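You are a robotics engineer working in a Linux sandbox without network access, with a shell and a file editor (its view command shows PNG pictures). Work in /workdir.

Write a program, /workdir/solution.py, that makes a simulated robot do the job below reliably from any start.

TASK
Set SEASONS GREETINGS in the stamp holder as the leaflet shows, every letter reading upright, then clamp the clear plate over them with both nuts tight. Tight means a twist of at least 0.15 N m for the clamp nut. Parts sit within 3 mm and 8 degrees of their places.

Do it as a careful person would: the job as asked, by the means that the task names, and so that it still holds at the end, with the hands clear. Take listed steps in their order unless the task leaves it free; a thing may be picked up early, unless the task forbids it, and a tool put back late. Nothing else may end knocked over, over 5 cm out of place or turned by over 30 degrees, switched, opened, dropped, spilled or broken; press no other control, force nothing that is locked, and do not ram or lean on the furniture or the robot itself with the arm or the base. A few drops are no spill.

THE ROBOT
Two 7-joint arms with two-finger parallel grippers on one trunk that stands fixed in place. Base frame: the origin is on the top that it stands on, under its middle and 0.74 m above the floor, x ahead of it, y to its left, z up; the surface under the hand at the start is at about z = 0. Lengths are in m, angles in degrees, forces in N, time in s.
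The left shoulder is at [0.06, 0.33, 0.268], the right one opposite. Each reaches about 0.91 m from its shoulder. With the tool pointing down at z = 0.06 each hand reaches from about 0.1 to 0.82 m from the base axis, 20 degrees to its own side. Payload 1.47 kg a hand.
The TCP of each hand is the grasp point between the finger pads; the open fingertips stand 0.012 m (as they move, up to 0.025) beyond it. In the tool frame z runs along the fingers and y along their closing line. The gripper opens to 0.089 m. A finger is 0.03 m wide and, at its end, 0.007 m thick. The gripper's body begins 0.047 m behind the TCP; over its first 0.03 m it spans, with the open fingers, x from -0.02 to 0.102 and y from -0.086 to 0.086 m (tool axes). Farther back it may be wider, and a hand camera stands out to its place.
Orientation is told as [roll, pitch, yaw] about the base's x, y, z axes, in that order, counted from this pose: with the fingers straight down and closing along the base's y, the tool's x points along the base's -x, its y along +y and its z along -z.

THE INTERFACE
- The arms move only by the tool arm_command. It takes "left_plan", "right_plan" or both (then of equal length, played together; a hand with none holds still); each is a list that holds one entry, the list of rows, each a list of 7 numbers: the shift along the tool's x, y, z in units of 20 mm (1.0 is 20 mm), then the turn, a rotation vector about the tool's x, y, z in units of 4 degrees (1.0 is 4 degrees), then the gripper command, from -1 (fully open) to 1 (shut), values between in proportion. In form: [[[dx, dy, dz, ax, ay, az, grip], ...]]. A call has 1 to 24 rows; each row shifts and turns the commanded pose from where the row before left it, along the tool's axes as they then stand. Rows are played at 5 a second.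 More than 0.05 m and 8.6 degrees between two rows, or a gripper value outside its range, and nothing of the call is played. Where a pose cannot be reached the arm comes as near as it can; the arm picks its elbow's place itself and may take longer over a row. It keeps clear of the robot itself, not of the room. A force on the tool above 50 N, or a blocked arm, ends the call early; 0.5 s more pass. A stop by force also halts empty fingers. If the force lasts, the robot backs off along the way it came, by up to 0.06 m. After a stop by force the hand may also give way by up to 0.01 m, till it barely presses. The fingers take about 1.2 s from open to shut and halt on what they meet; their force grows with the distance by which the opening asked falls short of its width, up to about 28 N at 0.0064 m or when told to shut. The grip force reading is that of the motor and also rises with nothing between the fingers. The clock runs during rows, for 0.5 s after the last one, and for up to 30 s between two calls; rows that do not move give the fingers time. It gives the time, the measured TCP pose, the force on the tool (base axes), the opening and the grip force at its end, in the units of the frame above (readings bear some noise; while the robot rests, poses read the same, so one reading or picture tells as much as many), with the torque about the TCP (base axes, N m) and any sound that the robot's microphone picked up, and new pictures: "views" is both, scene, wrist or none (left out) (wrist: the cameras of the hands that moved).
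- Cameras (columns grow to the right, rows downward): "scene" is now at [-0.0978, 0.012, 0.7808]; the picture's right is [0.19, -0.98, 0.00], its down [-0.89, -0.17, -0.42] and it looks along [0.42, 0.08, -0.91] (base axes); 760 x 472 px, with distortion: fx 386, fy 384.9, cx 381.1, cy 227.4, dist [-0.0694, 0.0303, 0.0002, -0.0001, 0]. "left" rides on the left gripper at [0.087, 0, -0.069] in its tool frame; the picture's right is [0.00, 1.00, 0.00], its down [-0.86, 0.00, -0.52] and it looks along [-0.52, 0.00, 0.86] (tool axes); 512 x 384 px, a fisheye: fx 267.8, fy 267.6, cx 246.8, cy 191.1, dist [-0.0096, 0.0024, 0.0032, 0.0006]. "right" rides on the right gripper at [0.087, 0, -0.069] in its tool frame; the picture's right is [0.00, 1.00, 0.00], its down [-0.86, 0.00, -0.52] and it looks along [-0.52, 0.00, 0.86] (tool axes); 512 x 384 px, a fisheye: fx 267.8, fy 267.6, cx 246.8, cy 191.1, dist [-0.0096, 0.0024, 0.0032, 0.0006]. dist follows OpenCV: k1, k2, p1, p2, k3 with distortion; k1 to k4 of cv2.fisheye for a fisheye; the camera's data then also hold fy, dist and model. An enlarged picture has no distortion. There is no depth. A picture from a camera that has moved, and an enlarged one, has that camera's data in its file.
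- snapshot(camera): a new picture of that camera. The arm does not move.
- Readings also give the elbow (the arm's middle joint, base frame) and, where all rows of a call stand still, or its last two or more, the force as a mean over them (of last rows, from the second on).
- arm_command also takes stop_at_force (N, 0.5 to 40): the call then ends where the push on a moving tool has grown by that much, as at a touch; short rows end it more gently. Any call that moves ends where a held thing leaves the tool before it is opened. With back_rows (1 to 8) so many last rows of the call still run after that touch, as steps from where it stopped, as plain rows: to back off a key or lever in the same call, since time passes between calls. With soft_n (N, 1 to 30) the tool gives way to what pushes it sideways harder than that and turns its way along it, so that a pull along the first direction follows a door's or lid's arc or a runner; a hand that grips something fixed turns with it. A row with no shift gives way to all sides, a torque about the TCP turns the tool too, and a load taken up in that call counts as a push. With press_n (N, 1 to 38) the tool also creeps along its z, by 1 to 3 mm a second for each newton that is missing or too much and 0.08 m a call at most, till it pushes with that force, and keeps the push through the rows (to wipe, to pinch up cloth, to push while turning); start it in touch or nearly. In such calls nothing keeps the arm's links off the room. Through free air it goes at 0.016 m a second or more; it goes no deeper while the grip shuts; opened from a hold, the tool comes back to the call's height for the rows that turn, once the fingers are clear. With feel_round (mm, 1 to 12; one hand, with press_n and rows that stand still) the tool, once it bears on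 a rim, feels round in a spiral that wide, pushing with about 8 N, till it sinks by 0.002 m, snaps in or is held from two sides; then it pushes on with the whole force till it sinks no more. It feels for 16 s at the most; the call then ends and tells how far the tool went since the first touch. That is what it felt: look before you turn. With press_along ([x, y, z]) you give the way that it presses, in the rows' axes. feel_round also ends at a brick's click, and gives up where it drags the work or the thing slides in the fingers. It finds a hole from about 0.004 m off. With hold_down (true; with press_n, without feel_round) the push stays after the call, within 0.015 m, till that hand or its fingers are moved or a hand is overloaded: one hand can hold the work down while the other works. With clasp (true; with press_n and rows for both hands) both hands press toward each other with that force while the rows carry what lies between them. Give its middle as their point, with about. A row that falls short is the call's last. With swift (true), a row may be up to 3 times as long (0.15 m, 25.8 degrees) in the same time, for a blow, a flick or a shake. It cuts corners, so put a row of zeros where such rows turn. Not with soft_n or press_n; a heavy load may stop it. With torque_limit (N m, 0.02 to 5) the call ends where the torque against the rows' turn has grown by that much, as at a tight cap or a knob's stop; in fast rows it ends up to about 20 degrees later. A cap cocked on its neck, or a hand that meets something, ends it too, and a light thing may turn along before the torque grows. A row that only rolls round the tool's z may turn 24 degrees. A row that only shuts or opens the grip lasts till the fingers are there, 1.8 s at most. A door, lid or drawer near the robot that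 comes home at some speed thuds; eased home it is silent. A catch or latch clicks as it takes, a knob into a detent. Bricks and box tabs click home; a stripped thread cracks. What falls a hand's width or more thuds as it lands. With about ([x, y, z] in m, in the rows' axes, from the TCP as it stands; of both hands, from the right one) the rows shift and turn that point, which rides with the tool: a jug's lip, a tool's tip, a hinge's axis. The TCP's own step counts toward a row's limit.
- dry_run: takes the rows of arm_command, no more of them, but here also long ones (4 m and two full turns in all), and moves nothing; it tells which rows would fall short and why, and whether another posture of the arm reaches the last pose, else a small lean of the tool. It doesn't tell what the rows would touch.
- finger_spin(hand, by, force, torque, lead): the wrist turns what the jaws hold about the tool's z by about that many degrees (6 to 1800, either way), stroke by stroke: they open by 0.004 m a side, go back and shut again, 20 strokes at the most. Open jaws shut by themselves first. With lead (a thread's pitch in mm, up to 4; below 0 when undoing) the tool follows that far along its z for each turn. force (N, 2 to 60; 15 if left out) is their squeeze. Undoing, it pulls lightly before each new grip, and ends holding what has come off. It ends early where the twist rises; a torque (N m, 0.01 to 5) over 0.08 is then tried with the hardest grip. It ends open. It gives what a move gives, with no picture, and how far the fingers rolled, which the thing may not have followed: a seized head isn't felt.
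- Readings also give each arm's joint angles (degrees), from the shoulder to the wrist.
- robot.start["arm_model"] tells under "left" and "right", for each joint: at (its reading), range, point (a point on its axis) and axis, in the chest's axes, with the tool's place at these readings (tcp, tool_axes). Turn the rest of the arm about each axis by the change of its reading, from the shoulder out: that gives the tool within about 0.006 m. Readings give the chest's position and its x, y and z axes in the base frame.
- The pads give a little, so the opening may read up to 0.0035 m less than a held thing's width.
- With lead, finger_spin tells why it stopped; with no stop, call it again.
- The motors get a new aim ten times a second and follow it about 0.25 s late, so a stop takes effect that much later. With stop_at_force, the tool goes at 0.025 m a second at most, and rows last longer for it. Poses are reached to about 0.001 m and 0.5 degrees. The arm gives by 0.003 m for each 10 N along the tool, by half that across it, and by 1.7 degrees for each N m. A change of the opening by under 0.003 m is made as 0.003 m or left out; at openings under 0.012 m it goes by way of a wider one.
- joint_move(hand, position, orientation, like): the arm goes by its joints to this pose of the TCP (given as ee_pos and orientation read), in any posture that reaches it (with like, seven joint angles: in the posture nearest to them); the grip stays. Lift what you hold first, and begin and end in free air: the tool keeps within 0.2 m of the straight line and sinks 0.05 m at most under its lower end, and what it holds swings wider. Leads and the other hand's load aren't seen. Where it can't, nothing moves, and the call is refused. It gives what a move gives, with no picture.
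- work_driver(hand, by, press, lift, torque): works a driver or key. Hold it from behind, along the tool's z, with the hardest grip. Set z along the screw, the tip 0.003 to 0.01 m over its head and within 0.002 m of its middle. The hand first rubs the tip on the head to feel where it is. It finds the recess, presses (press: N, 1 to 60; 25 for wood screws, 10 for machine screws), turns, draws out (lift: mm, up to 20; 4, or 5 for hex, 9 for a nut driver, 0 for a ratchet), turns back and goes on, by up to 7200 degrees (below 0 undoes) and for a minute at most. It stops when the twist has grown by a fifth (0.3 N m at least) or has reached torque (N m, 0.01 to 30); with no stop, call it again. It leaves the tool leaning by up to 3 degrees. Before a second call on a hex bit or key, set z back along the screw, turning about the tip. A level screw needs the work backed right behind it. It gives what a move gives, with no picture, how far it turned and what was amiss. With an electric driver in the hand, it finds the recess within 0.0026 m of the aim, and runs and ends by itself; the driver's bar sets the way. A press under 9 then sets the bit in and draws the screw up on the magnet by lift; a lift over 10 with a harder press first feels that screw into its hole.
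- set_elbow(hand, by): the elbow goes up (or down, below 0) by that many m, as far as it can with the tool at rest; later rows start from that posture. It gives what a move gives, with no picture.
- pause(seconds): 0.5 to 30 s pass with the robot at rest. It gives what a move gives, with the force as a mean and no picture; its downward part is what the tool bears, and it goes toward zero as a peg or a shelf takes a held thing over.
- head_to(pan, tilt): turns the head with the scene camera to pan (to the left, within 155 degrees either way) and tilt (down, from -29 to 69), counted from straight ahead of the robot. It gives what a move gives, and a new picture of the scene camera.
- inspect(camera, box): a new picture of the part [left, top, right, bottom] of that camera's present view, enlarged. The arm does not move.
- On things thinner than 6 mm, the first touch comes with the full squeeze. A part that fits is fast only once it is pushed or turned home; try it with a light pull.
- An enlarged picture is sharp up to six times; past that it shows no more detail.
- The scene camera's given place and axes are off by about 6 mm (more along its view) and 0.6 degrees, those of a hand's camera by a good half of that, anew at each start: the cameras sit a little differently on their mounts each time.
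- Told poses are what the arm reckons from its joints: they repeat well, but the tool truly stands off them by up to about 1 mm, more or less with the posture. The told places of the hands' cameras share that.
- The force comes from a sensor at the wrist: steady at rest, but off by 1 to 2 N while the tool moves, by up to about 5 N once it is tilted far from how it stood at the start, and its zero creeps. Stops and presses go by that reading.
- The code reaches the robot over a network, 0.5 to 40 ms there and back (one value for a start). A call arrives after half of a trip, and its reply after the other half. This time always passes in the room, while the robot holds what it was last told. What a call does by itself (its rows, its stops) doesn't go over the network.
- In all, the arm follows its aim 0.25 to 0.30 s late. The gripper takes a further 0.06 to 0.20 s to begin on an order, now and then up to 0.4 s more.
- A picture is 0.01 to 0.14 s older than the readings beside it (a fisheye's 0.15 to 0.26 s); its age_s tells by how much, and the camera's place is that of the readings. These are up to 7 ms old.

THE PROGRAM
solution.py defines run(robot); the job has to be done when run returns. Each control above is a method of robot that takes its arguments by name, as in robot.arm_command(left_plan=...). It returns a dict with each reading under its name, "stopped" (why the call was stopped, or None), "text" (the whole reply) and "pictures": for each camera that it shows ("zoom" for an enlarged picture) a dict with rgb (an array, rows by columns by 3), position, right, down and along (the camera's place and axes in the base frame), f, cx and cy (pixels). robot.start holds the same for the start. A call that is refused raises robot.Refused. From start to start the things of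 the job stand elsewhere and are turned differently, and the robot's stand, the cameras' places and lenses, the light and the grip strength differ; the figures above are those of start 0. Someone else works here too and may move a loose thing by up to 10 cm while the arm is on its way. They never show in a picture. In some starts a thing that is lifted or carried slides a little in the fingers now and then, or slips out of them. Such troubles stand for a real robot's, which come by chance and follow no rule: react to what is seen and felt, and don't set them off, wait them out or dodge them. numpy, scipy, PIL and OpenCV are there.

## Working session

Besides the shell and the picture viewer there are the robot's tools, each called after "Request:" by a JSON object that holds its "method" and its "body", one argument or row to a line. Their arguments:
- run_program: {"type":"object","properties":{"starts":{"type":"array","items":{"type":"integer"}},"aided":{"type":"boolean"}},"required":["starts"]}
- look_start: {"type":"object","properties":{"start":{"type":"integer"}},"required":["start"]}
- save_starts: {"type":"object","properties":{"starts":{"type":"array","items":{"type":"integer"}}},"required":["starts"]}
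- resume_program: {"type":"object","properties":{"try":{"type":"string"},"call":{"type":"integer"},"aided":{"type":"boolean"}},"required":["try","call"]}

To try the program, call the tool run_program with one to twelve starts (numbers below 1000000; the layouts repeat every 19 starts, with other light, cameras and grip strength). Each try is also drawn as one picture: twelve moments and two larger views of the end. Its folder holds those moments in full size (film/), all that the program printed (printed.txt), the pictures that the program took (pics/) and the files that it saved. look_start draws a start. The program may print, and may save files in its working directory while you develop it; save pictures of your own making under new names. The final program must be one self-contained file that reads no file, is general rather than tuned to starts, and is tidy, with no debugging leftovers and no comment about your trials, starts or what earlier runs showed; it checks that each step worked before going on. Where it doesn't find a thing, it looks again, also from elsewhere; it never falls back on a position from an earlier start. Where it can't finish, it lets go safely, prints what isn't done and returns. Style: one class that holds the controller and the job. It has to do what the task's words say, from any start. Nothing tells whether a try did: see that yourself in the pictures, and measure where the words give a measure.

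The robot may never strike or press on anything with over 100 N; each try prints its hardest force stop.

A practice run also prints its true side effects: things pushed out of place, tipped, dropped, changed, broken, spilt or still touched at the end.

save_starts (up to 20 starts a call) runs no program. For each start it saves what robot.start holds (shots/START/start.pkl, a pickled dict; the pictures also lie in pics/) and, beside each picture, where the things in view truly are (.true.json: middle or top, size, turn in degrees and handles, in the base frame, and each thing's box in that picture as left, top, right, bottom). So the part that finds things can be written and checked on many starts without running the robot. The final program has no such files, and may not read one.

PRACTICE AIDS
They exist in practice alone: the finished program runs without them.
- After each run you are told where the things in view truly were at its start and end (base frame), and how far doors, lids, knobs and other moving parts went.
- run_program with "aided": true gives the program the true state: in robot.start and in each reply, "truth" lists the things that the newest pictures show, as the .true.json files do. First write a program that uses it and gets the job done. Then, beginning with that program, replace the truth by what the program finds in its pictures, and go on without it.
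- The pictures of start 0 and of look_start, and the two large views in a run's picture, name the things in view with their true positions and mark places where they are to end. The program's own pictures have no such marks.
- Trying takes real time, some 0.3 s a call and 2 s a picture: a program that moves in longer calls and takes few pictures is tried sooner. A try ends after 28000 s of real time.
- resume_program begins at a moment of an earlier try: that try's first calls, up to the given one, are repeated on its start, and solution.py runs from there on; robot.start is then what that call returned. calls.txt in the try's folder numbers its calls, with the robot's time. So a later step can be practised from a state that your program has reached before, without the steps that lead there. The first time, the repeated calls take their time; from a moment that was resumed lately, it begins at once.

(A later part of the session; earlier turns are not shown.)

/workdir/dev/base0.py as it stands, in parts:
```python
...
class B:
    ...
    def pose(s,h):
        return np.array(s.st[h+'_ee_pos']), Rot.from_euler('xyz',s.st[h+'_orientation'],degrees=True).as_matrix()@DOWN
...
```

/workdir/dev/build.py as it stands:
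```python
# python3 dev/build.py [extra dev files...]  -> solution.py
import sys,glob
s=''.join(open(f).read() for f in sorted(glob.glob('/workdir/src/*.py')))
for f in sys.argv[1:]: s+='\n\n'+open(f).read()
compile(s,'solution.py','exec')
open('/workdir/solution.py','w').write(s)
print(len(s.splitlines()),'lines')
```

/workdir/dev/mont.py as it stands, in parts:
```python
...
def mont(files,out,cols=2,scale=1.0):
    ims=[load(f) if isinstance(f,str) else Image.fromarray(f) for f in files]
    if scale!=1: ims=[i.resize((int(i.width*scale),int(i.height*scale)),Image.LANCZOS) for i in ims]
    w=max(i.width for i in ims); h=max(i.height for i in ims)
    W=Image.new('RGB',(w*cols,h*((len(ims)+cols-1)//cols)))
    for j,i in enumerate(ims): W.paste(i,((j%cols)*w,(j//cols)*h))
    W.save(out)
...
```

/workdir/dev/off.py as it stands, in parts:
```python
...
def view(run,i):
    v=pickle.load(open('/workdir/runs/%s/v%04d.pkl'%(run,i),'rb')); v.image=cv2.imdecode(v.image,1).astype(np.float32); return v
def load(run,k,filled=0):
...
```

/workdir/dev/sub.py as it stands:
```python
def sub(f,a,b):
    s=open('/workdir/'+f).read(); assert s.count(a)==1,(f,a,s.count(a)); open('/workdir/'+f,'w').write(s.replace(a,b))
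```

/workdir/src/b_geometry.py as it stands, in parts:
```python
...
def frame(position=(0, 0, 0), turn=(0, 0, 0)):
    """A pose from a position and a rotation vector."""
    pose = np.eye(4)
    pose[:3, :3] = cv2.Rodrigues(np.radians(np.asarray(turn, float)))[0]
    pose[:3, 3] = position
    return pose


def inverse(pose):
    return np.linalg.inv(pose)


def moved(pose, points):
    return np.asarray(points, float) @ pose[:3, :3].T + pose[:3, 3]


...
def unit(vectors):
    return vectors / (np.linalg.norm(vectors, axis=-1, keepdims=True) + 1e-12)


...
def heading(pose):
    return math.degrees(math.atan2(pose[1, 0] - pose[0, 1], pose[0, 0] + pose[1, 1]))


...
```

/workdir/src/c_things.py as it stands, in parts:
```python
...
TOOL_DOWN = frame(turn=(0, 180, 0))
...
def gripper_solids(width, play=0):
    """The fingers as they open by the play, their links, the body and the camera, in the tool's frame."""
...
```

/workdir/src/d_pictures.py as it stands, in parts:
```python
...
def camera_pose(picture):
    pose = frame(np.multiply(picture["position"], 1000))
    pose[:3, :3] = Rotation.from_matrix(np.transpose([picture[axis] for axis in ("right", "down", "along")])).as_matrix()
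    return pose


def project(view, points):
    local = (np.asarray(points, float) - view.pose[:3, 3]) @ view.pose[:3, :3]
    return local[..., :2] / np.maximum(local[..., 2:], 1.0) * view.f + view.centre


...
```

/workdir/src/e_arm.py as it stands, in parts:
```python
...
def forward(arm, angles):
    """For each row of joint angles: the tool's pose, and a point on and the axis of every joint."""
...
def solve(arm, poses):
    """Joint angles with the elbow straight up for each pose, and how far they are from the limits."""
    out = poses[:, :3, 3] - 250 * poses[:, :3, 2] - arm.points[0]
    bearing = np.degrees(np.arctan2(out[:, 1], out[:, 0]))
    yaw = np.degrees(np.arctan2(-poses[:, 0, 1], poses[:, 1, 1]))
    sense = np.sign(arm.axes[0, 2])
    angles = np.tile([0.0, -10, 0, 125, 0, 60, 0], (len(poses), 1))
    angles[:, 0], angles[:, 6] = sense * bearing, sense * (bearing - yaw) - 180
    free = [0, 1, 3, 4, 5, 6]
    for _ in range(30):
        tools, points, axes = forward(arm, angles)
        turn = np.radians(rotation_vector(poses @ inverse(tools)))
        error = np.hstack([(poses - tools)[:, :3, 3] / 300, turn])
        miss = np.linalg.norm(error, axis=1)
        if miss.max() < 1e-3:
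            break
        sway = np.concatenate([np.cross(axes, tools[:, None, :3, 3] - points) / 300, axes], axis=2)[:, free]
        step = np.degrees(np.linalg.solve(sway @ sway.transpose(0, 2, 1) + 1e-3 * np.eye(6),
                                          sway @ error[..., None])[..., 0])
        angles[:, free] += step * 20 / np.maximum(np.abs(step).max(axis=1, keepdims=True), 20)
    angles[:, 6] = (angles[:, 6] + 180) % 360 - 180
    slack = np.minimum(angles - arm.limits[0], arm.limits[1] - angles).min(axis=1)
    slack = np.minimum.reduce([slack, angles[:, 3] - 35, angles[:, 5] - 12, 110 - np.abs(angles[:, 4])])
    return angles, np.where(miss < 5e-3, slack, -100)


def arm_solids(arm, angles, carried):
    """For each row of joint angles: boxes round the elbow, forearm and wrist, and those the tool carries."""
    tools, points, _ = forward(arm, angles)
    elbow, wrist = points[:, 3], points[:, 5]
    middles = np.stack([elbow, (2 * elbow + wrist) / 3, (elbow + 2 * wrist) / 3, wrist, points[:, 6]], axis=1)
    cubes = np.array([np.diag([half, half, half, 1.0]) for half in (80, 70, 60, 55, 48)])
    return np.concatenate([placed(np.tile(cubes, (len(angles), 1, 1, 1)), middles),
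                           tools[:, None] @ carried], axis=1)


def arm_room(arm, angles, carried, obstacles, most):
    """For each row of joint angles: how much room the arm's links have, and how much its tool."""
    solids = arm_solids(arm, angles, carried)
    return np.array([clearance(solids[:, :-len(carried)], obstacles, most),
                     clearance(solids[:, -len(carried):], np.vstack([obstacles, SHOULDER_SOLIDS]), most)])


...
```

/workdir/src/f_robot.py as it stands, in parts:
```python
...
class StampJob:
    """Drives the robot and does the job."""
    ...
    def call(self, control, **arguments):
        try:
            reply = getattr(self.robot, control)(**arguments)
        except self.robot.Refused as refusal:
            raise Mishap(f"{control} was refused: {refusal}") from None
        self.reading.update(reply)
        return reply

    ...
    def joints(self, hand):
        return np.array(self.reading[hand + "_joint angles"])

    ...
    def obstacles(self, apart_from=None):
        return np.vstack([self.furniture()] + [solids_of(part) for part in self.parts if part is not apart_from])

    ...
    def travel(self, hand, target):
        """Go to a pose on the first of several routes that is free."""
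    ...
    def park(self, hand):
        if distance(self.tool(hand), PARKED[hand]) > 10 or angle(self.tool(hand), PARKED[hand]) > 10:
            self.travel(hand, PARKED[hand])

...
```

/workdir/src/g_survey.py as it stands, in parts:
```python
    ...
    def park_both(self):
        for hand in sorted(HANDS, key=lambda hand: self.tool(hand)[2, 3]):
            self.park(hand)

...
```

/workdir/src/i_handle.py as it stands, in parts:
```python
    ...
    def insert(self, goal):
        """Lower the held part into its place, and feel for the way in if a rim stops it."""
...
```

```bash
cd /workdir; grep -v "locate\|fit v\|glide" runs/035_start67/log.txt | awk '($1>55 && $1<90) || ($1>325 && $1<350) || ($1>470&& $1<490)|| ($1>690&& $1<790)' | cut -c1-260; grep -v "locate\|fit v\|glide" runs/035_start69/log.txt | awk '($1>700 && $1<760)' | cut -c1-200
```

```text
  62.4    93 c56   travel left [455. 243. 103.] [  9.  -1.   3. 140.   0.  40.  35.]
  63.3    95 c58 measure peg S [454.1  243.12  37.15] [ -0.    0.  111.6] tilt 0 
  63.3    96 c58 plan S ('left', 'S', [454.0, 243.0, 37.0], 'tilt 0/0', [-0.0, 0.0, 20.5], 'FINAL')
  69.7   102 c62   stopped arm_command stopped in row 5 (left hand): the held thing left the tool; the commanded pose is now the measured one [[-0.2, 0.3, -0.4], [-0.1, -0.1, -0.1]]
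  69.7   102 c62 MISHAP in pick the peg is not between the fingers
  69.7   102 c62 RECOVER holds False
  74.3   105 c65   travel left [300. 380. 440.] [-11. -39.  -0. 115.  -0. 104. -12.]
  85.4   141 c87   travel left [230.  60. 210.] [ 55. -29.   2. 147.   1.  62.  77.]
  87.8   144 c90   travel left [290. 230. 210.] [ 22. -46.   1. 157.   1.  68.  42.]
 325.8   445 c258 held shift [ 0.24 -0.02 -0.04] [ 0.2 -0.3 -0. ] goal [-0.2  -0.18  0.35] 
 333.2   460 c263 measure peg E [369.03 150.54  40.07] [-0.  -0.  -0.8] tilt 0 
 333.2   460 c263 plan E ('right', 'E', [282.0, -179.0, 37.0], 'tilt 0/0', [-9.0, -0.0, 20.5], 'FINAL')
 336.7   463 c264   travel left [300. 380. 440.] [-11. -39.  -0. 115.  -0. 104. -12.]
 338.9   466 c265   travel right [ 290. -184.  103.] [ 31. -28.   2. 166.   1.  42.  67.]
 340.4   467 c266   stopped arm_command stopped in row 1 (right hand): the arm was blocked (forearm on something outside); the commanded pose is now the measured one [[-0.6, 0.0, -0.4], [0.2, 0.1, -0.3]]
 340.4   467 c266 MISHAP in reach the right hand was stopped on its way
 340.4   467 c266 RECOVER holds False
 342.6   469 c267   stopped arm_command stopped in row 4 (right hand): the arm was blocked; the commanded pose is now the measured one [[-0.6, 0.0, -0.1], [-0.1, 0.0, -0.1]]
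 344.6   471 c268   travel right [ 300. -350.  440.] [ -4. -40.  -0. 115.  -0. 104.  -5.]
 344.6   516 c289 survey S(506,250,37) E(282,-179,37) N(302,357,37) I(476,53,37) G(372,426,37) nut(296,-114,18) T(455,335,41) plate(200,121,10 t8)
 344.6   516 c289 plan E ('left', 'E', [282.0, -179.0, 37.0], 'tilt 0/0', [-6.0, 0.0, 18.5], 'FINAL')
 470.5   659 c369   travel left [508. 256. 103.] [ 12.   8.  -2. 130.   0.  42.  84.]
 471.4   661 c371 measure peg S [505.56 249.72  37.06] [  0.    0.  164.9] tilt 0 
 471.4   661 c371 plan S ('left', 'S', [506.0, 250.0, 37.0], 'tilt 0/0', [-6.0, 0.0, 20.5], 'FINAL')
 479.8   669 c376   stopped joint_move stopped (left hand): the held thing left the tool; the commanded pose is now the measured one [[-1.8, -2.3, 0.0], [-0.1, 0.0, -0.6]]
 479.8   669 c376 MISHAP in travel the left hand was stopped on its way
 479.8   669 c376 RECOVER holds False
 484.5   672 c379   travel left [300. 380. 440.] [-11. -40.  -0. 115.  -0. 104. -12.]
 484.5   710 c400 survey S(492,210,37) nut(296,-114,18) plate(201,122,7 t12)
 484.5   710 c400 plan S ('left', 'S', [492.0, 210.0, 37.0], 'tilt 0/0', [6.0, 0.0, 18.5], 'FINAL')
 692.1  1030 c451   text hardest press of base, trunk or arm so far: 57 N | stops so far: 2 | fingers rolled: 940.0 | strokes: 6
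 692.1  1030 c451 spin left 955 {} rolled 940.0 tool [388.9 220.9  78.1] [-14.1 179.1  -1.2] T [0.04, -0.13, 0.0] F [-0.9, -0.2, -0.1]
 694.8  1034 c454 measure nut None [390.03 220.78  61.13] [ 0.   0.  15.2] tilt 0 
 694.8  1034 c454 plan nut None
 694.8  1034 c454 MISHAP in fill no nut can be taken
 694.8  1034 c454 RECOVER holds False
 699.0  1037 c455   travel left [300. 380. 440.] [-11. -39.  -0. 115.   0. 104. -11.]
 699.0  1094 c476 survey 
 699.0  1094 c476 plan nut None
 699.0  1094 c476 MISHAP in fill no nut can be taken
 699.0  1094 c476 RECOVER holds False
 735.0  1145 c498   travel left [230.  60. 210.] [ 55. -29.   2. 147.   1.  62.  77.]
 737.4  1148 c501   travel left [290. 230. 210.] [ 22. -46.   1. 157.   1.  68.  43.]
 739.9  1151 c504   travel left [300. 380. 210.] [-12. -47.  -0. 158.  -0.  69.   8.]
 744.8  1157 c507   travel left [420. 270. 210.] [  11.  -19.   -2.  139.   -1.   60. -150.]
 747.0  1160 c510   travel left [420.  90. 210.] [  32.   -6.    2.  126.    0.   60. -126.]
 748.0  1169 c512 survey nut(216,365,13 t89)
 748.0  1178 c512 plan nut ('right', None, [216.0, 365.0, 13.0], 'tilt 8/0', [8.0, -0.0, 19.0], ('aside', [273.0, 141.0, 22.0], 90))
 766.4  1191 c514   travel left [300. 380. 440.] [-12. -39.   0. 115.   0. 104. -12.]
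 769.8  1193 c515   travel right [209. 356.  77.] [76. 51.  1. 69.  3. 53. 73.]
 771.5  1197 c517 measure nut None [216.49 364.37  11.9 ] [ 76.3 -62.3 -73.2] tilt 90 
 771.5  1206 c517 plan nut ('right', None, [216.0, 364.0, 12.0], 'tilt 8/0', [8.0, -0.0, 19.0], ('aside', [273.0, 141.0, 22.0], 90))
 788.1  1219 c522   travel right [269. 135.  92.] [ 64.  18.   2. 118.  -1.  44.   7.]
 789.5  1221 c524 held shift [0.61 0.34 0.45] [-0.   0.4  0.1] goal [0. 0. 0.] 
 710.9   963 c397   text fingers rolled: 955.0 | strokes: 7
 710.9   963 c397 spin left 955 {} rolled 955.0 tool [389.6 169.9  82.1] [  82.5 -158.8    1. ] T [0.11, -0.01, 0.0] F [-0.1, -0.6, -0.2]
 713.6   968 c400 measure nut None [389.68 170.14  61.41] [  0.   -0.  -15.2] tilt 0 
 713.6   969 c400 plan nut ('right', None, [149.0, 56.0, 8.0], 'tilt 0/0', [0.0, -0.0, 21.5], 'FINAL')
 717.1   972 c401   travel left [300. 380. 440.] [-11. -39.  -0. 115.   0. 104. -12.]
 719.5   973 c402   travel right [149.  56.  75.] [ 70.   2.   7. 144.  -0.  34.  77.]
 720.5   976 c404 MISHAP in measure a nut is not where it was seen
 720.5   976 c404 RECOVER holds False
 725.4   979 c406   travel right [ 300. -350.  440.] [ -4. -40.  -0. 115.  -0. 104.  -5.]
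 725.4  1006 c415 survey nut(109,88,8)
 725.4  1006 c415 plan nut ('left', None, [109.0, 88.0, 8.0], 'tilt 0/0', [0.0, -0.0, 21.5], 'FINAL')
 740.1  1014 c416   travel left [109.  88.  75.] [ 78. -29.   1. 172.   1.  37. -12.]
 741.0  1016 c418 measure nut None [108.41  88.74   8.15] [-0.   0.  -0.1] tilt 0 
 741.0  1016 c418 plan nut ('left', None, [108.0, 89.0, 8.0], 'tilt 0/0', [0.0, -0.0, 21.5], 'FINAL')
 754.8  1030 c426   travel left [391. -50. 141.] [ 47.  12.   2. 117.  -0.  51.  34.]
 757.0  1033 c428 held shift [ 0.11 -0.13 -0.37] [ 0.1 -0.2  0. ] goal [-0.89 -1.06 -0.14] 
```

```bash
cd /workdir; grep -l "was blocked" runs/*/log.txt; grep -h "was blocked" runs/*/log.txt | cut -c1-200; grep -o "hardest press[^|]*" runs/*/log.txt | sort | uniq | head; grep -A3 -B6 "c266 " runs/035_start67/log.txt | cut -c1-220; ls runs/035_start67/film runs/035_start67/pics | head -30; cat runs/035_start67/printed.txt
```

```text
runs/035_start67/log.txt
 340.4   467 c266   stopped arm_command stopped in row 1 (right hand): the arm was blocked (forearm on something outside); the commanded pose is now the measured one [[-0.6, 0.0, -0.4], [0.2, 0.1, -0.
 342.6   469 c267   stopped arm_command stopped in row 4 (right hand): the arm was blocked; the commanded pose is now the measured one [[-0.6, 0.0, -0.1], [-0.1, 0.0, -0.1]]
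runs/035_start67/log.txt:hardest press of base, trunk or arm so far: 57 N 
 333.2   460 c263     locate v263 sup 0.84 [369.14 150.71  40.43] [-0.6 -0.8 -0.4]
 333.2   460 c263     fit v263 sup 0.82 [369.03 150.54  40.07] [-0.  -0.  -0.8]
 333.2   460 c263 measure peg E [369.03 150.54  40.07] [-0.  -0.  -0.8] tilt 0 
 333.2   460 c263 plan E ('right', 'E', [282.0, -179.0, 37.0], 'tilt 0/0', [-9.0, -0.0, 20.5], 'FINAL')
 336.7   463 c264   travel left [300. 380. 440.] [-11. -39.  -0. 115.  -0. 104. -12.]
 338.9   466 c265   travel right [ 290. -184.  103.] [ 31. -28.   2. 166.   1.  42.  67.]
 340.4   467 c266   stopped arm_command stopped in row 1 (right hand): the arm was blocked (forearm on something outside); the commanded pose is now the measured one [[-0.6, 0.0, -0.4], [0.2, 0.1, -0.3]]
 340.4   467 c266   glide right err [-0.1  0.3 -0.2] [-0.1  0.1 -0. ] z 102.3 F [0.2, 0.1, -0.3] w 26.0 STOP
 340.4   467 c266 MISHAP in reach the right hand was stopped on its way
 340.4   467 c266 RECOVER holds False
 342.6   469 c267   stopped arm_command stopped in row 4 (right hand): the arm was blocked; the commanded pose is now the measured one [[-0.6, 0.0, -0.1], [-0.1, 0.0, -0.1]]
 342.6   469 c267   glide right err [ -2.3   0.3 -12. ] [-0.5  0.2  0.6] z 135.3 F [-0.1, 0.0, -0.1] w 26.0 STOP
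 344.6   471 c268   travel right [ 300. -350.  440.] [ -4. -40.  -0. 115.  -0. 104.  -5.]
runs/035_start67/film:
00_0s.png
01_36s.png
02_74s.png
03_119s.png
04_170s.png
05_236s.png
06_327s.png
07_452s.png
08_692s.png
09_815s.png
10_999s.png
11_1155s.png

runs/035_start67/pics:
000_left.json
000_left.png
000_right.json
000_right.png
000_scene.json
000_scene.png
004_scene.json
004_scene.png
005_zoom.json
005_zoom.png
010_zoom.json
010_zoom.png
013_zoom.json
013_zoom.png
017_zoom.json
Trouble: the peg is not between the fingers
Trouble: the right hand was stopped on its way
Trouble: the left hand was stopped on its way
Trouble: no nut can be taken
Trouble: no nut can be taken
The letters are set and the plate is clamped.
```

```bash
cd /workdir; cat > /tmp/w1.py <<'E'
exec(open('/workdir/dev/off.py').read())
import json
job=load('035_start67',0,0)
print('jig',job.jig[:3,3],heading(job.jig))
arm=job.arms['right']; a=np.array([[31.,-28,2,166,1,42,67]]); t,pts,ax=forward(arm,a); print(pts[0]); print(ax[0].round(2))
print('in jig',moved(inverse(job.jig),pts[0]))
print(arm_room(arm,a,gripper_solids(26),job.obstacles(),100))
for d in sorted(glob.glob('/workdir/runs/03[45]*')):
    m,j,l,_=pickle.load(open(d+'/prepared.pkl','rb')); print(int(d.split('start')[1])%19,j[:2,3],'%.1f'%heading(j),(inverse(j)@l)[:2,3],end=' | ')
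E
python3 /tmp/w1.py; python3 - <<'E'
import cv2,numpy as np
a=cv2.imread('/workdir/runs/035_start67/film/06_327s.png');b=cv2.imread('/workdir/runs/035_start67/pics/004_scene.png');print(a.shape,b.shape)
cv2.imwrite('/workdir/scratch/a.png',np.hstack([cv2.resize(a,(760,472)),b]))
E
```

```text
jig [390.  110.4  -0. ] -0.13422157538995222
[[  60.1 -329.9  267.8]
 [  60.1 -329.9  267.8]
 [ -57.7 -400.8  526.5]
 [ -19.  -375.4  551.1]
 [ 223.9 -222.8  348.4]
 [ 223.9 -222.8  348.4]
 [ 288.5 -182.9  251.4]]
[[ 0.   0.   1. ]
 [-0.5  0.9  0. ]
 [-0.4 -0.2  0.9]
 [-0.5  0.8 -0. ]
 [ 0.6  0.3 -0.7]
 [-0.5  0.8 -0. ]
 [ 0.  -0.  -1. ]]
in jig [[-328.9 -441.   267.8]
 [-328.9 -441.   267.8]
 [-446.5 -512.2  526.5]
 [-407.9 -486.7  551.2]
 [-165.4 -333.6  348.4]
 [-165.4 -333.6  348.4]
 [-100.8 -293.6  251.4]]
[[23.1]
 [31.9]]
1 [390.   60.1] -0.1 [146.6  -0.8] | 2 [389.9 -39.9] -0.0 [148.2  53.2] | 3 [390.4  60.4] -0.0 [155.3 -13.9] | 6 [389.7  10.1] 0.0 [142.7   3. ] | 7 [340.2   9.6] -0.1 [146.4  -0.1] | 8 [390.1  59.9] 0.0 [153.8   8.4] | 14 [290.2 -39.9] -0.0 [155.4   3.5] | 17 [390.4  60.3] -0.0 [150.4 -53.3] | 0 [340.3  10. ] -0.0 [147.3 -10.1] | 4 [390.  -39.9] 0.1 [147.5 -15.2] | 5 [339.9  60.5] 0.0 [146.2   0.2] | 9 [390.2  60.1] -0.1 [145.5   2.4] | 10 [390.  110.4] -0.1 [144.1  -1.5] | 11 [340.2   9.6] -0.0 [150.6 -18.5] | 12 [390.3  59.9] 0.0 [146.6  -1.5] | 15 [389.9  60.7] -0.0 [150.1  19.8] | 16 [390.1  60.1] -0.1 [150.6  59.2] | 18 [390.2  59.8] 0.0 [152.    4.7] | 3 [390.   60.2] 0.0 [155.6 -12.4] | 7 [339.7  10.6] 0.2 [146.5  -0.2] | (400, 640, 3) (472, 760, 3)
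```

View /workdir/scratch/a.png

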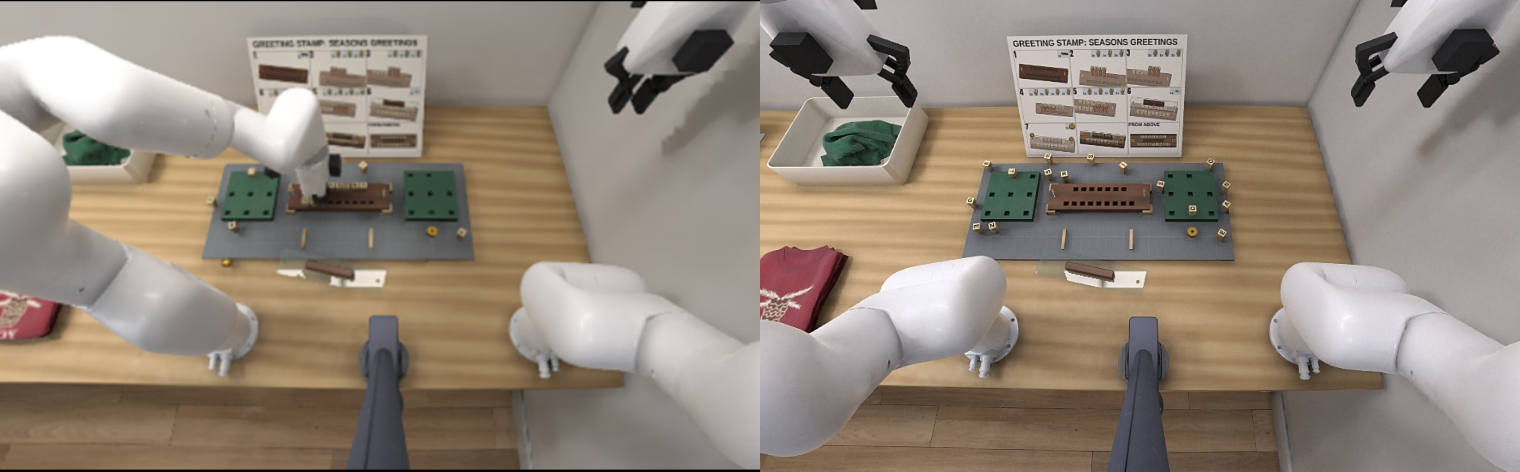

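```bash
cd /workdir; cat > dev/x8.py <<'E'
def run(robot):
    job = StampJob(robot); _JOB[0] = job; out = []
    job.park_both()
    for hand, s in (('right', -1), ('left', 1)):
        for x, y, z in ((290, 184, 200), (430, 330, 200), (250, 60, 200), (450, 0, 200)):
            job.travel(hand, frame((x, s * y, z), (0, 0, 0)) @ TOOL_DOWN)
            e = np.array(job.reading[hand + '_elbow']) * 1e3 - (-60, 0, 780)
            r = job.call('head_to', pan=float(np.degrees(np.arctan2(e[1], e[0]))), tilt=float(np.degrees(np.arctan2(-e[2], np.hypot(*e[:2])))))
            out.append((hand, job.joints(hand), r['pictures']['scene']))
        job.park(hand)
    _pickle.dump((out, job.arms), open('elbows.pkl', 'wb'))
E
python3 dev/build.py dev/tail.py dev/x8.py
```

```text
1919 lines
```

Request:
{"method": "run_program", "body": {
  "starts": [2]
}}

```text
start 2: the program crashed; ended at 13 s after 4 calls; force stops 0; side effects: none; picture: runs/036_start2/film.png
truly, at the start (base frame, m): peg letter s middle [0.453, 0.094, 0.028], turned -58.0 degrees; peg letter e middle [0.264, 0.252, 0.028], turned 59.0 degrees; peg letter a middle [0.302, -0.32, 0.028], turned 105.0 degrees; peg letter s middle [0.523, 0.088, 0.008], turned -67.0 degrees; peg letter o middle [0.258, -0.341, 0.028], turned -153.0 degrees; peg letter n middle [0.425, -0.348, 0.028], turned 89.0 degrees; peg letter s middle [0.5, -0.216, 0.028], turned -68.0 degrees; peg letter g middle [0.463, 0.265, 0.018], turned 107.0 degrees; peg letter r middle [0.483, 0.03, 0.028], turned -120.0 degrees; peg letter e middle [0.385, -0.359, 0.028], turned -18.0 degrees; peg letter e middle [0.376, 0.266, 0.028], turned 52.0 degrees; peg letter t middle [0.307, 0.207, 0.028], turned 77.0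 degrees; peg letter i middle [0.474, -0.034, 0.028], turned -125.0 degrees; peg letter n middle [0.508, 0.21, 0.028], turned 45.0 degrees; peg letter g middle [0.348, -0.354, 0.028], turned 140.0 degrees; peg letter s middle [0.465, -0.18, 0.028], turned 51.0 degrees
truly, at the end (base frame, m): peg letter s middle [0.453, 0.094, 0.028], turned -58.0 degrees; peg letter e middle [0.264, 0.252, 0.028], turned 59.0 degrees; peg letter a middle [0.302, -0.32, 0.028], turned 105.0 degrees; peg letter s middle [0.523, 0.088, 0.008], turned -67.0 degrees; peg letter o middle [0.258, -0.341, 0.028], turned -153.0 degrees; peg letter n middle [0.425, -0.348, 0.028], turned 89.0 degrees; peg letter s middle [0.5, -0.216, 0.028], turned -68.0 degrees; peg letter g middle [0.463, 0.265, 0.018], turned 107.0 degrees; peg letter r middle [0.483, 0.03, 0.028], turned -120.0 degrees; peg letter e middle [0.385, -0.359, 0.028], turned -18.0 degrees; peg letter e middle [0.376, 0.266, 0.028], turned 52.0 degrees; peg letter t middle [0.307, 0.207, 0.028], turned 77.0 degrees; peg letter i middle [0.474, -0.034, 0.028], turned -125.0 degrees; peg letter n middle [0.508, 0.21, 0.028], turned 45.0 degrees; peg letter g middle [0.348, -0.354, 0.028], turned 140.0 degrees; peg letter s middle [0.465, -0.18, 0.028], turned 51.0 degrees
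Traceback (most recent call last):
  File "solution.py", line 1914, in run
    job.travel(hand, frame((x, s * y, z), (0, 0, 0)) @ TOOL_DOWN)
    ~~~~~~~~~~^^^^^^^^^^^^^^^^^^^^^^^^^^^^^^^^^^^^^^^^^^^^^^^^^^^
  File "solution.py", line 1817, in g
    try: r = f(self, *a, **k)
             ~^^^^^^^^^^^^^^^
  File "solution.py", line 1183, in travel
    raise NoWay(f"the {hand} hand has no free way")
<run_path>.NoWay: the right hand has no free way
```

```bash
cd /workdir; sed -i 's/frame((x, s \* y, z), (0, 0, 0))/frame((x, s * y, z), (0, 0, 180 - s * 30))/' dev/x8.py; python3 dev/build.py dev/tail.py dev/x8.py
```

```text
1919 lines
```

Request:
{"method": "run_program", "body": {
  "starts": [2]
}}

```text
start 2: the program ran to its end; ended at 36 s after 20 calls; force stops 0; side effects: none; picture: runs/037_start2/film.png
truly, at the start (base frame, m): peg letter s middle [0.453, 0.094, 0.028], turned -58.0 degrees; peg letter e middle [0.264, 0.252, 0.028], turned 59.0 degrees; peg letter a middle [0.302, -0.32, 0.028], turned 105.0 degrees; peg letter s middle [0.523, 0.088, 0.008], turned -67.0 degrees; peg letter o middle [0.258, -0.341, 0.028], turned -153.0 degrees; peg letter n middle [0.425, -0.348, 0.028], turned 89.0 degrees; peg letter s middle [0.5, -0.216, 0.028], turned -68.0 degrees; peg letter g middle [0.463, 0.265, 0.018], turned 107.0 degrees; peg letter r middle [0.483, 0.03, 0.028], turned -120.0 degrees; peg letter e middle [0.385, -0.359, 0.028], turned -18.0 degrees; peg letter e middle [0.376, 0.266, 0.028], turned 52.0 degrees; peg letter t middle [0.307, 0.207, 0.028], turned 77.0 degrees; peg letter i middle [0.474, -0.034, 0.028], turned -125.0 degrees; peg letter n middle [0.508, 0.21, 0.028], turned 45.0 degrees;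 peg letter g middle [0.348, -0.354, 0.028], turned 140.0 degrees; peg letter s middle [0.465, -0.18, 0.028], turned 51.0 degrees
truly, at the end (base frame, m): peg letter s middle [0.453, 0.094, 0.028], turned -58.0 degrees; peg letter e middle [0.264, 0.252, 0.028], turned 59.0 degrees; peg letter a middle [0.302, -0.32, 0.028], turned 105.0 degrees; peg letter s middle [0.523, 0.088, 0.008], turned -67.0 degrees; peg letter o middle [0.258, -0.341, 0.028], turned -153.0 degrees; peg letter n middle [0.425, -0.348, 0.028], turned 89.0 degrees; peg letter s middle [0.5, -0.216, 0.028], turned -68.0 degrees; peg letter g middle [0.463, 0.265, 0.018], turned 107.0 degrees; peg letter r middle [0.483, 0.03, 0.028], turned -120.0 degrees; peg letter e middle [0.385, -0.359, 0.028], turned -18.0 degrees; peg letter e middle [0.376, 0.266, 0.028], turned 52.0 degrees; peg letter t middle [0.307, 0.207, 0.028], turned 77.0 degrees; peg letter i middle [0.474, -0.034, 0.028], turned -125.0 degrees; peg letter n middle [0.508, 0.21, 0.028], turned 45.0 degrees; peg letter g middle [0.348, -0.354, 0.028], turned 140.0 degrees; peg letter s middle [0.465, -0.18, 0.028], turned 51.0 degrees
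```

```bash
cd /workdir; cat > /tmp/w2.py <<'E'
exec(open('/workdir/dev/off.py').read())
sys.path.insert(0,'/workdir/dev'); from mont import mont
out,arms=pickle.load(open('/workdir/runs/037_start2/elbows.pkl','rb')); ims=[]
def sphere(im,v,c,r,col):
    u=project(v,c); d=np.linalg.norm(c-v.pose[:3,3]); w=unit(c-v.pose[:3,3]); a=unit(np.cross(w,(0,0,1))); b=np.cross(w,a)
    t=np.linspace(0,6.283,40)[:,None]; rr=r*np.sqrt(1-(r/d)**2); p=c-w*r*r/d+rr*(np.cos(t)*a+np.sin(t)*b)
    cv2.polylines(im,[project(v,p).astype(np.int32)],True,col,1,cv2.LINE_AA)
for hand,j,p in out:
    K=np.array([[p['f'],0,p['cx']],[0,p.get('fy',p['f']),p['cy']],[0,0,1]]); im=cv2.undistort(p['rgb'],K,np.array(p['dist']))[...,::-1].copy()
    v=SimpleNamespace(pose=camera_pose(p),f=p['f'],centre=np.array([p['cx'],p['cy']]))
    t,pts,ax=forward(arms[hand],j[None]); pts,ax=pts[0],ax[0]
    for s in (-60,0,60): sphere(im,v,pts[3]+s*ax[3],50,(0,0,255) if s>0 else (0,255,0) if s==0 else (255,0,0))
    sphere(im,v,pts[2],50,(0,255,255)); sphere(im,v,pts[5],50,(255,0,255))
    for k in (1,2): sphere(im,v,pts[3]+(pts[5]-pts[3])*k/3,60,(255,255,0))
    cv2.putText(im,hand+str(j.round()),(5,15),0,.5,(0,0,0),1); ims.append(im[60:412,130:630])
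mont(ims,'/workdir/scratch/a.png',4)
E
python3 /tmp/w2.py
```

```text
(no output)
```

View /workdir/scratch/a.png

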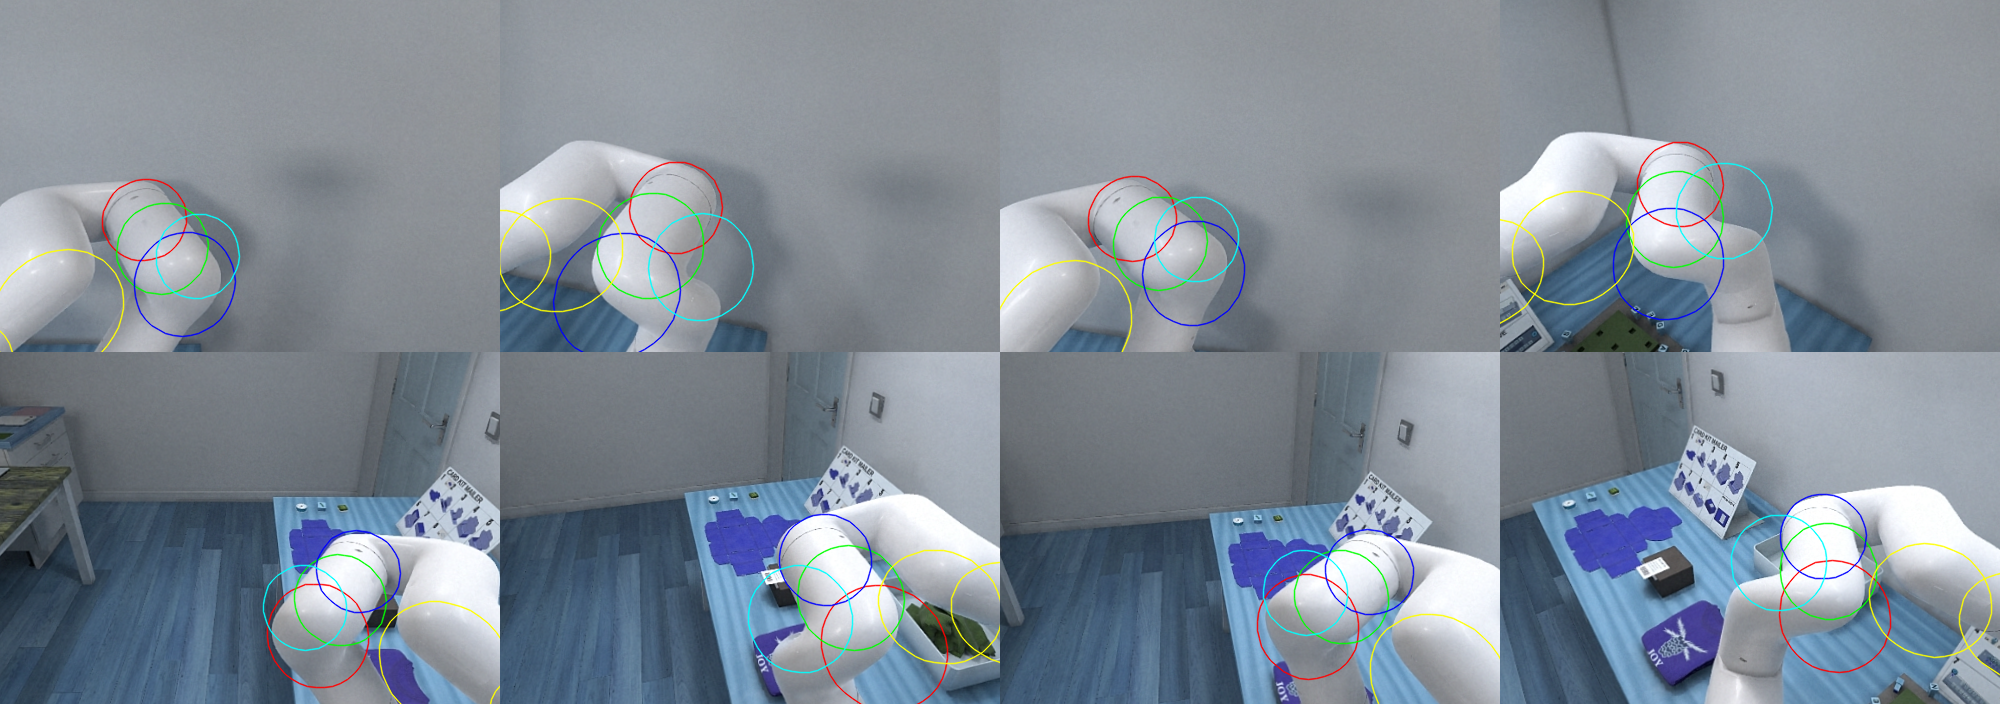

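```bash
cd /workdir; python3 - <<'E'
exec(open('dev/sub.py').read())
sub('src/e_arm.py','''    tools, points, _ = forward(arm, angles)
    elbow, wrist = points[:, 3], points[:, 5]
    middles = np.stack([elbow, (2 * elbow + wrist) / 3, (elbow + 2 * wrist) / 3, wrist, points[:, 6]], axis=1)
    cubes = np.array([np.diag([half, half, half, 1.0]) for half in (80, 70, 60, 55, 48)])
''','''    tools, points, axes = forward(arm, angles)
    elbow, wrist = points[:, 3], points[:, 5]
    forearm = axes[:, 4] * np.sum((elbow - wrist) * axes[:, 4], axis=1, keepdims=True)
    middles = np.stack([points[:, 2], elbow - 65 * axes[:, 3], elbow + 65 * axes[:, 3],
                        wrist + 0.67 * forearm, wrist + 0.33 * forearm, wrist, points[:, 6]], axis=1)
    cubes = np.array([np.diag([half, half, half, 1.0]) for half in (55, 62, 62, 62, 58, 55, 48)])
''')
E
python3 dev/build.py dev/tail.py; cat > /tmp/w3.py <<'E'
exec(open('/workdir/dev/off.py').read())
sys.path.insert(0,'/workdir/dev'); from mont import mont
ims={}
for d in sorted(glob.glob('/workdir/runs/03[45]*')):
    m,j,l,_=pickle.load(open(d+'/prepared.pkl','rb')); run=d.split('/')[-1]
    v=view(run,33); im=v.image[...,::-1].astype(np.uint8).copy()
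    for a,b,c in (((-450,-600,0),(360,-600,0),(0,0,255)),((360,-600,0),(360,900,0),(0,0,255)),((360,-600,0),(360,-600,300),(0,0,255))):
        cv2.polylines(im,[project(v,moved(j,np.linspace(a,b,20))).astype(np.int32)],False,c,1,cv2.LINE_AA)
    k=int(d.split('start')[1])%19; cv2.putText(im,str(k),(5,40),0,1.5,(0,255,255),3); ims[k]=cv2.resize(im,None,fx=.5,fy=.5,interpolation=cv2.INTER_AREA)
mont([ims[k] for k in sorted(ims)],'/workdir/scratch/a.png',5)
E
python3 /tmp/w3.py
```

```text
1908 lines
```

View /workdir/scratch/a.png

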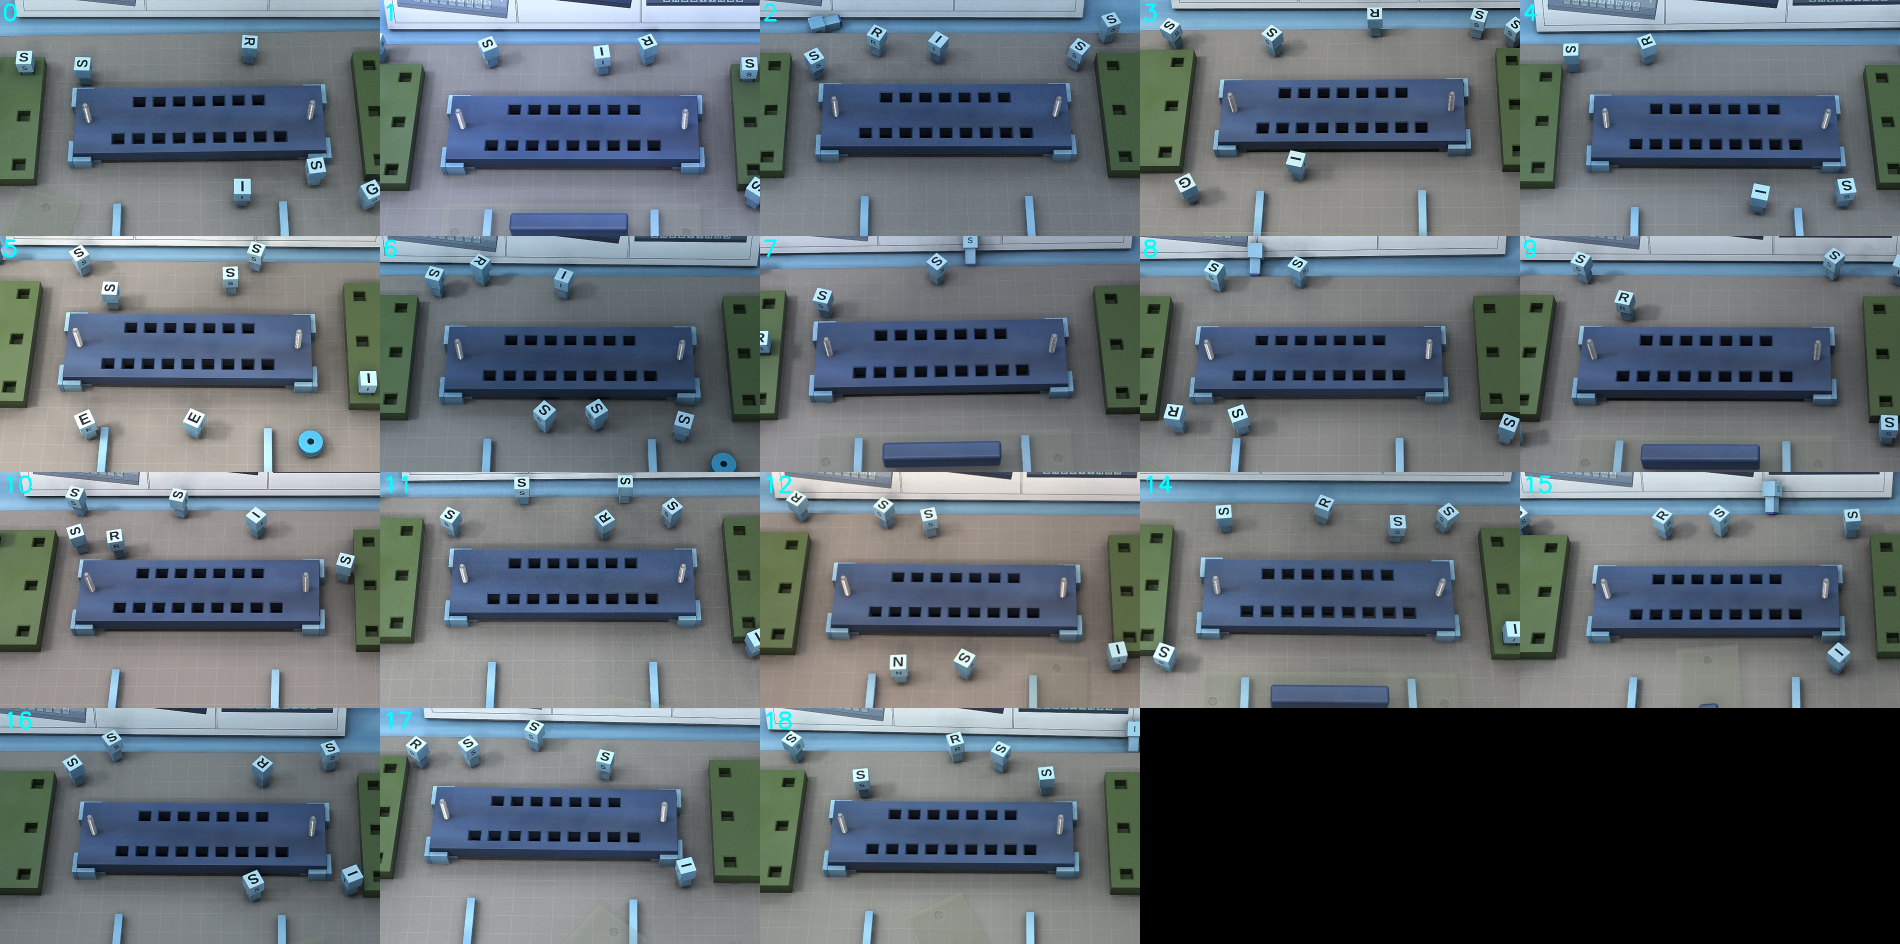

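```bash
cd /workdir; sed -i 's/v=view(run,33); im=v.image\[...,::-1\]/v=view(run,34); im=v.image/; s/fx=.5,fy=.5/fx=.42,fy=.42/' /tmp/w3.py; sed -i 's/(0,0,255)/(255,0,0)/g; s/False,c,1,/False,c,2,/' /tmp/w3.py; python3 /tmp/w3.py
```

```text
(no output)
```

View /workdir/scratch/a.png

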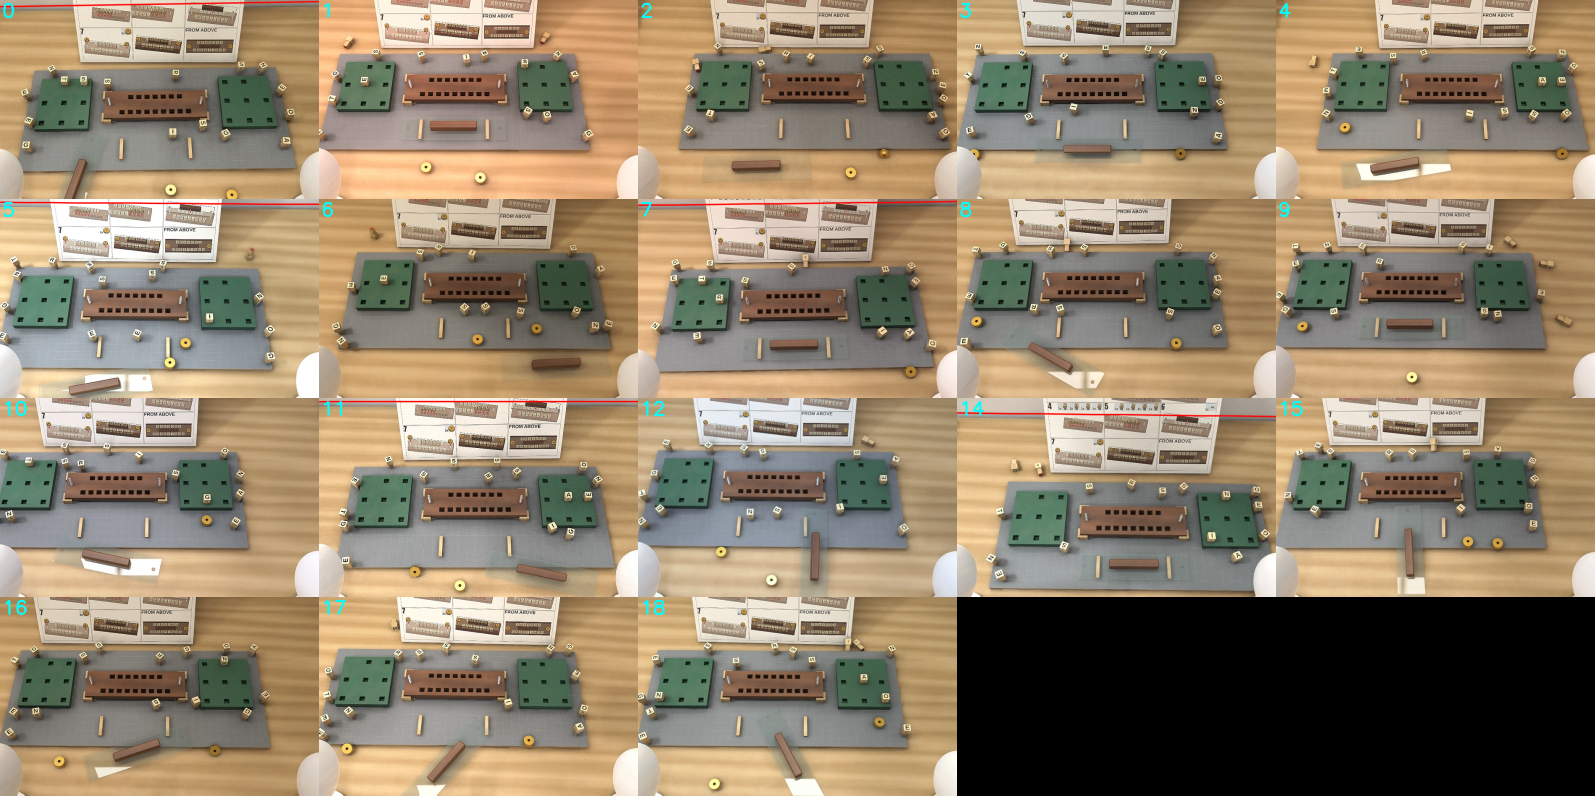

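```bash
cd /workdir; cat > /tmp/w3.py <<'E'
exec(open('/workdir/dev/off.py').read())
sys.path.insert(0,'/workdir/dev'); from mont import mont
ims={}
for d in sorted(glob.glob('/workdir/runs/03[45]*')):
    m,j,l,lenses=pickle.load(open(d+'/prepared.pkl','rb')); p=lenses['scene']
    K=np.array([[p['f'],0,p['cx']],[0,p.get('fy',p['f']),p['cy']],[0,0,1]]); im=cv2.undistort(p['rgb'],K,np.array(p['dist']))
    v=SimpleNamespace(pose=camera_pose(p)@m['scene'],f=p['f'],centre=np.array([p['cx'],p['cy']]))
    im=cv2.resize(im,None,fx=1.5,fy=1.5)
    for y,c in ((-600,(255,0,0)),(-620,(0,0,255))):
        for u in project(v,moved(j,np.linspace((-100,y,0),(360,y,0),14))): cv2.circle(im,tuple(int(x) for x in u*1.5),1,c,-1)
    u=(project(v,moved(j,(120,-600,0)))*1.5).astype(int); im=im[max(u[1]-130,0):u[1]+170,u[0]-90:u[0]+90].copy()
    k=int(d.split('start')[1])%19; cv2.putText(im,str(k),(5,25),0,.8,(0,255,255),2); ims[k]=cv2.resize(im,(180,300))
mont([ims[k] for k in sorted(ims)],'/workdir/scratch/a.png',9)
E
python3 /tmp/w3.py
```

```text
(no output)
```

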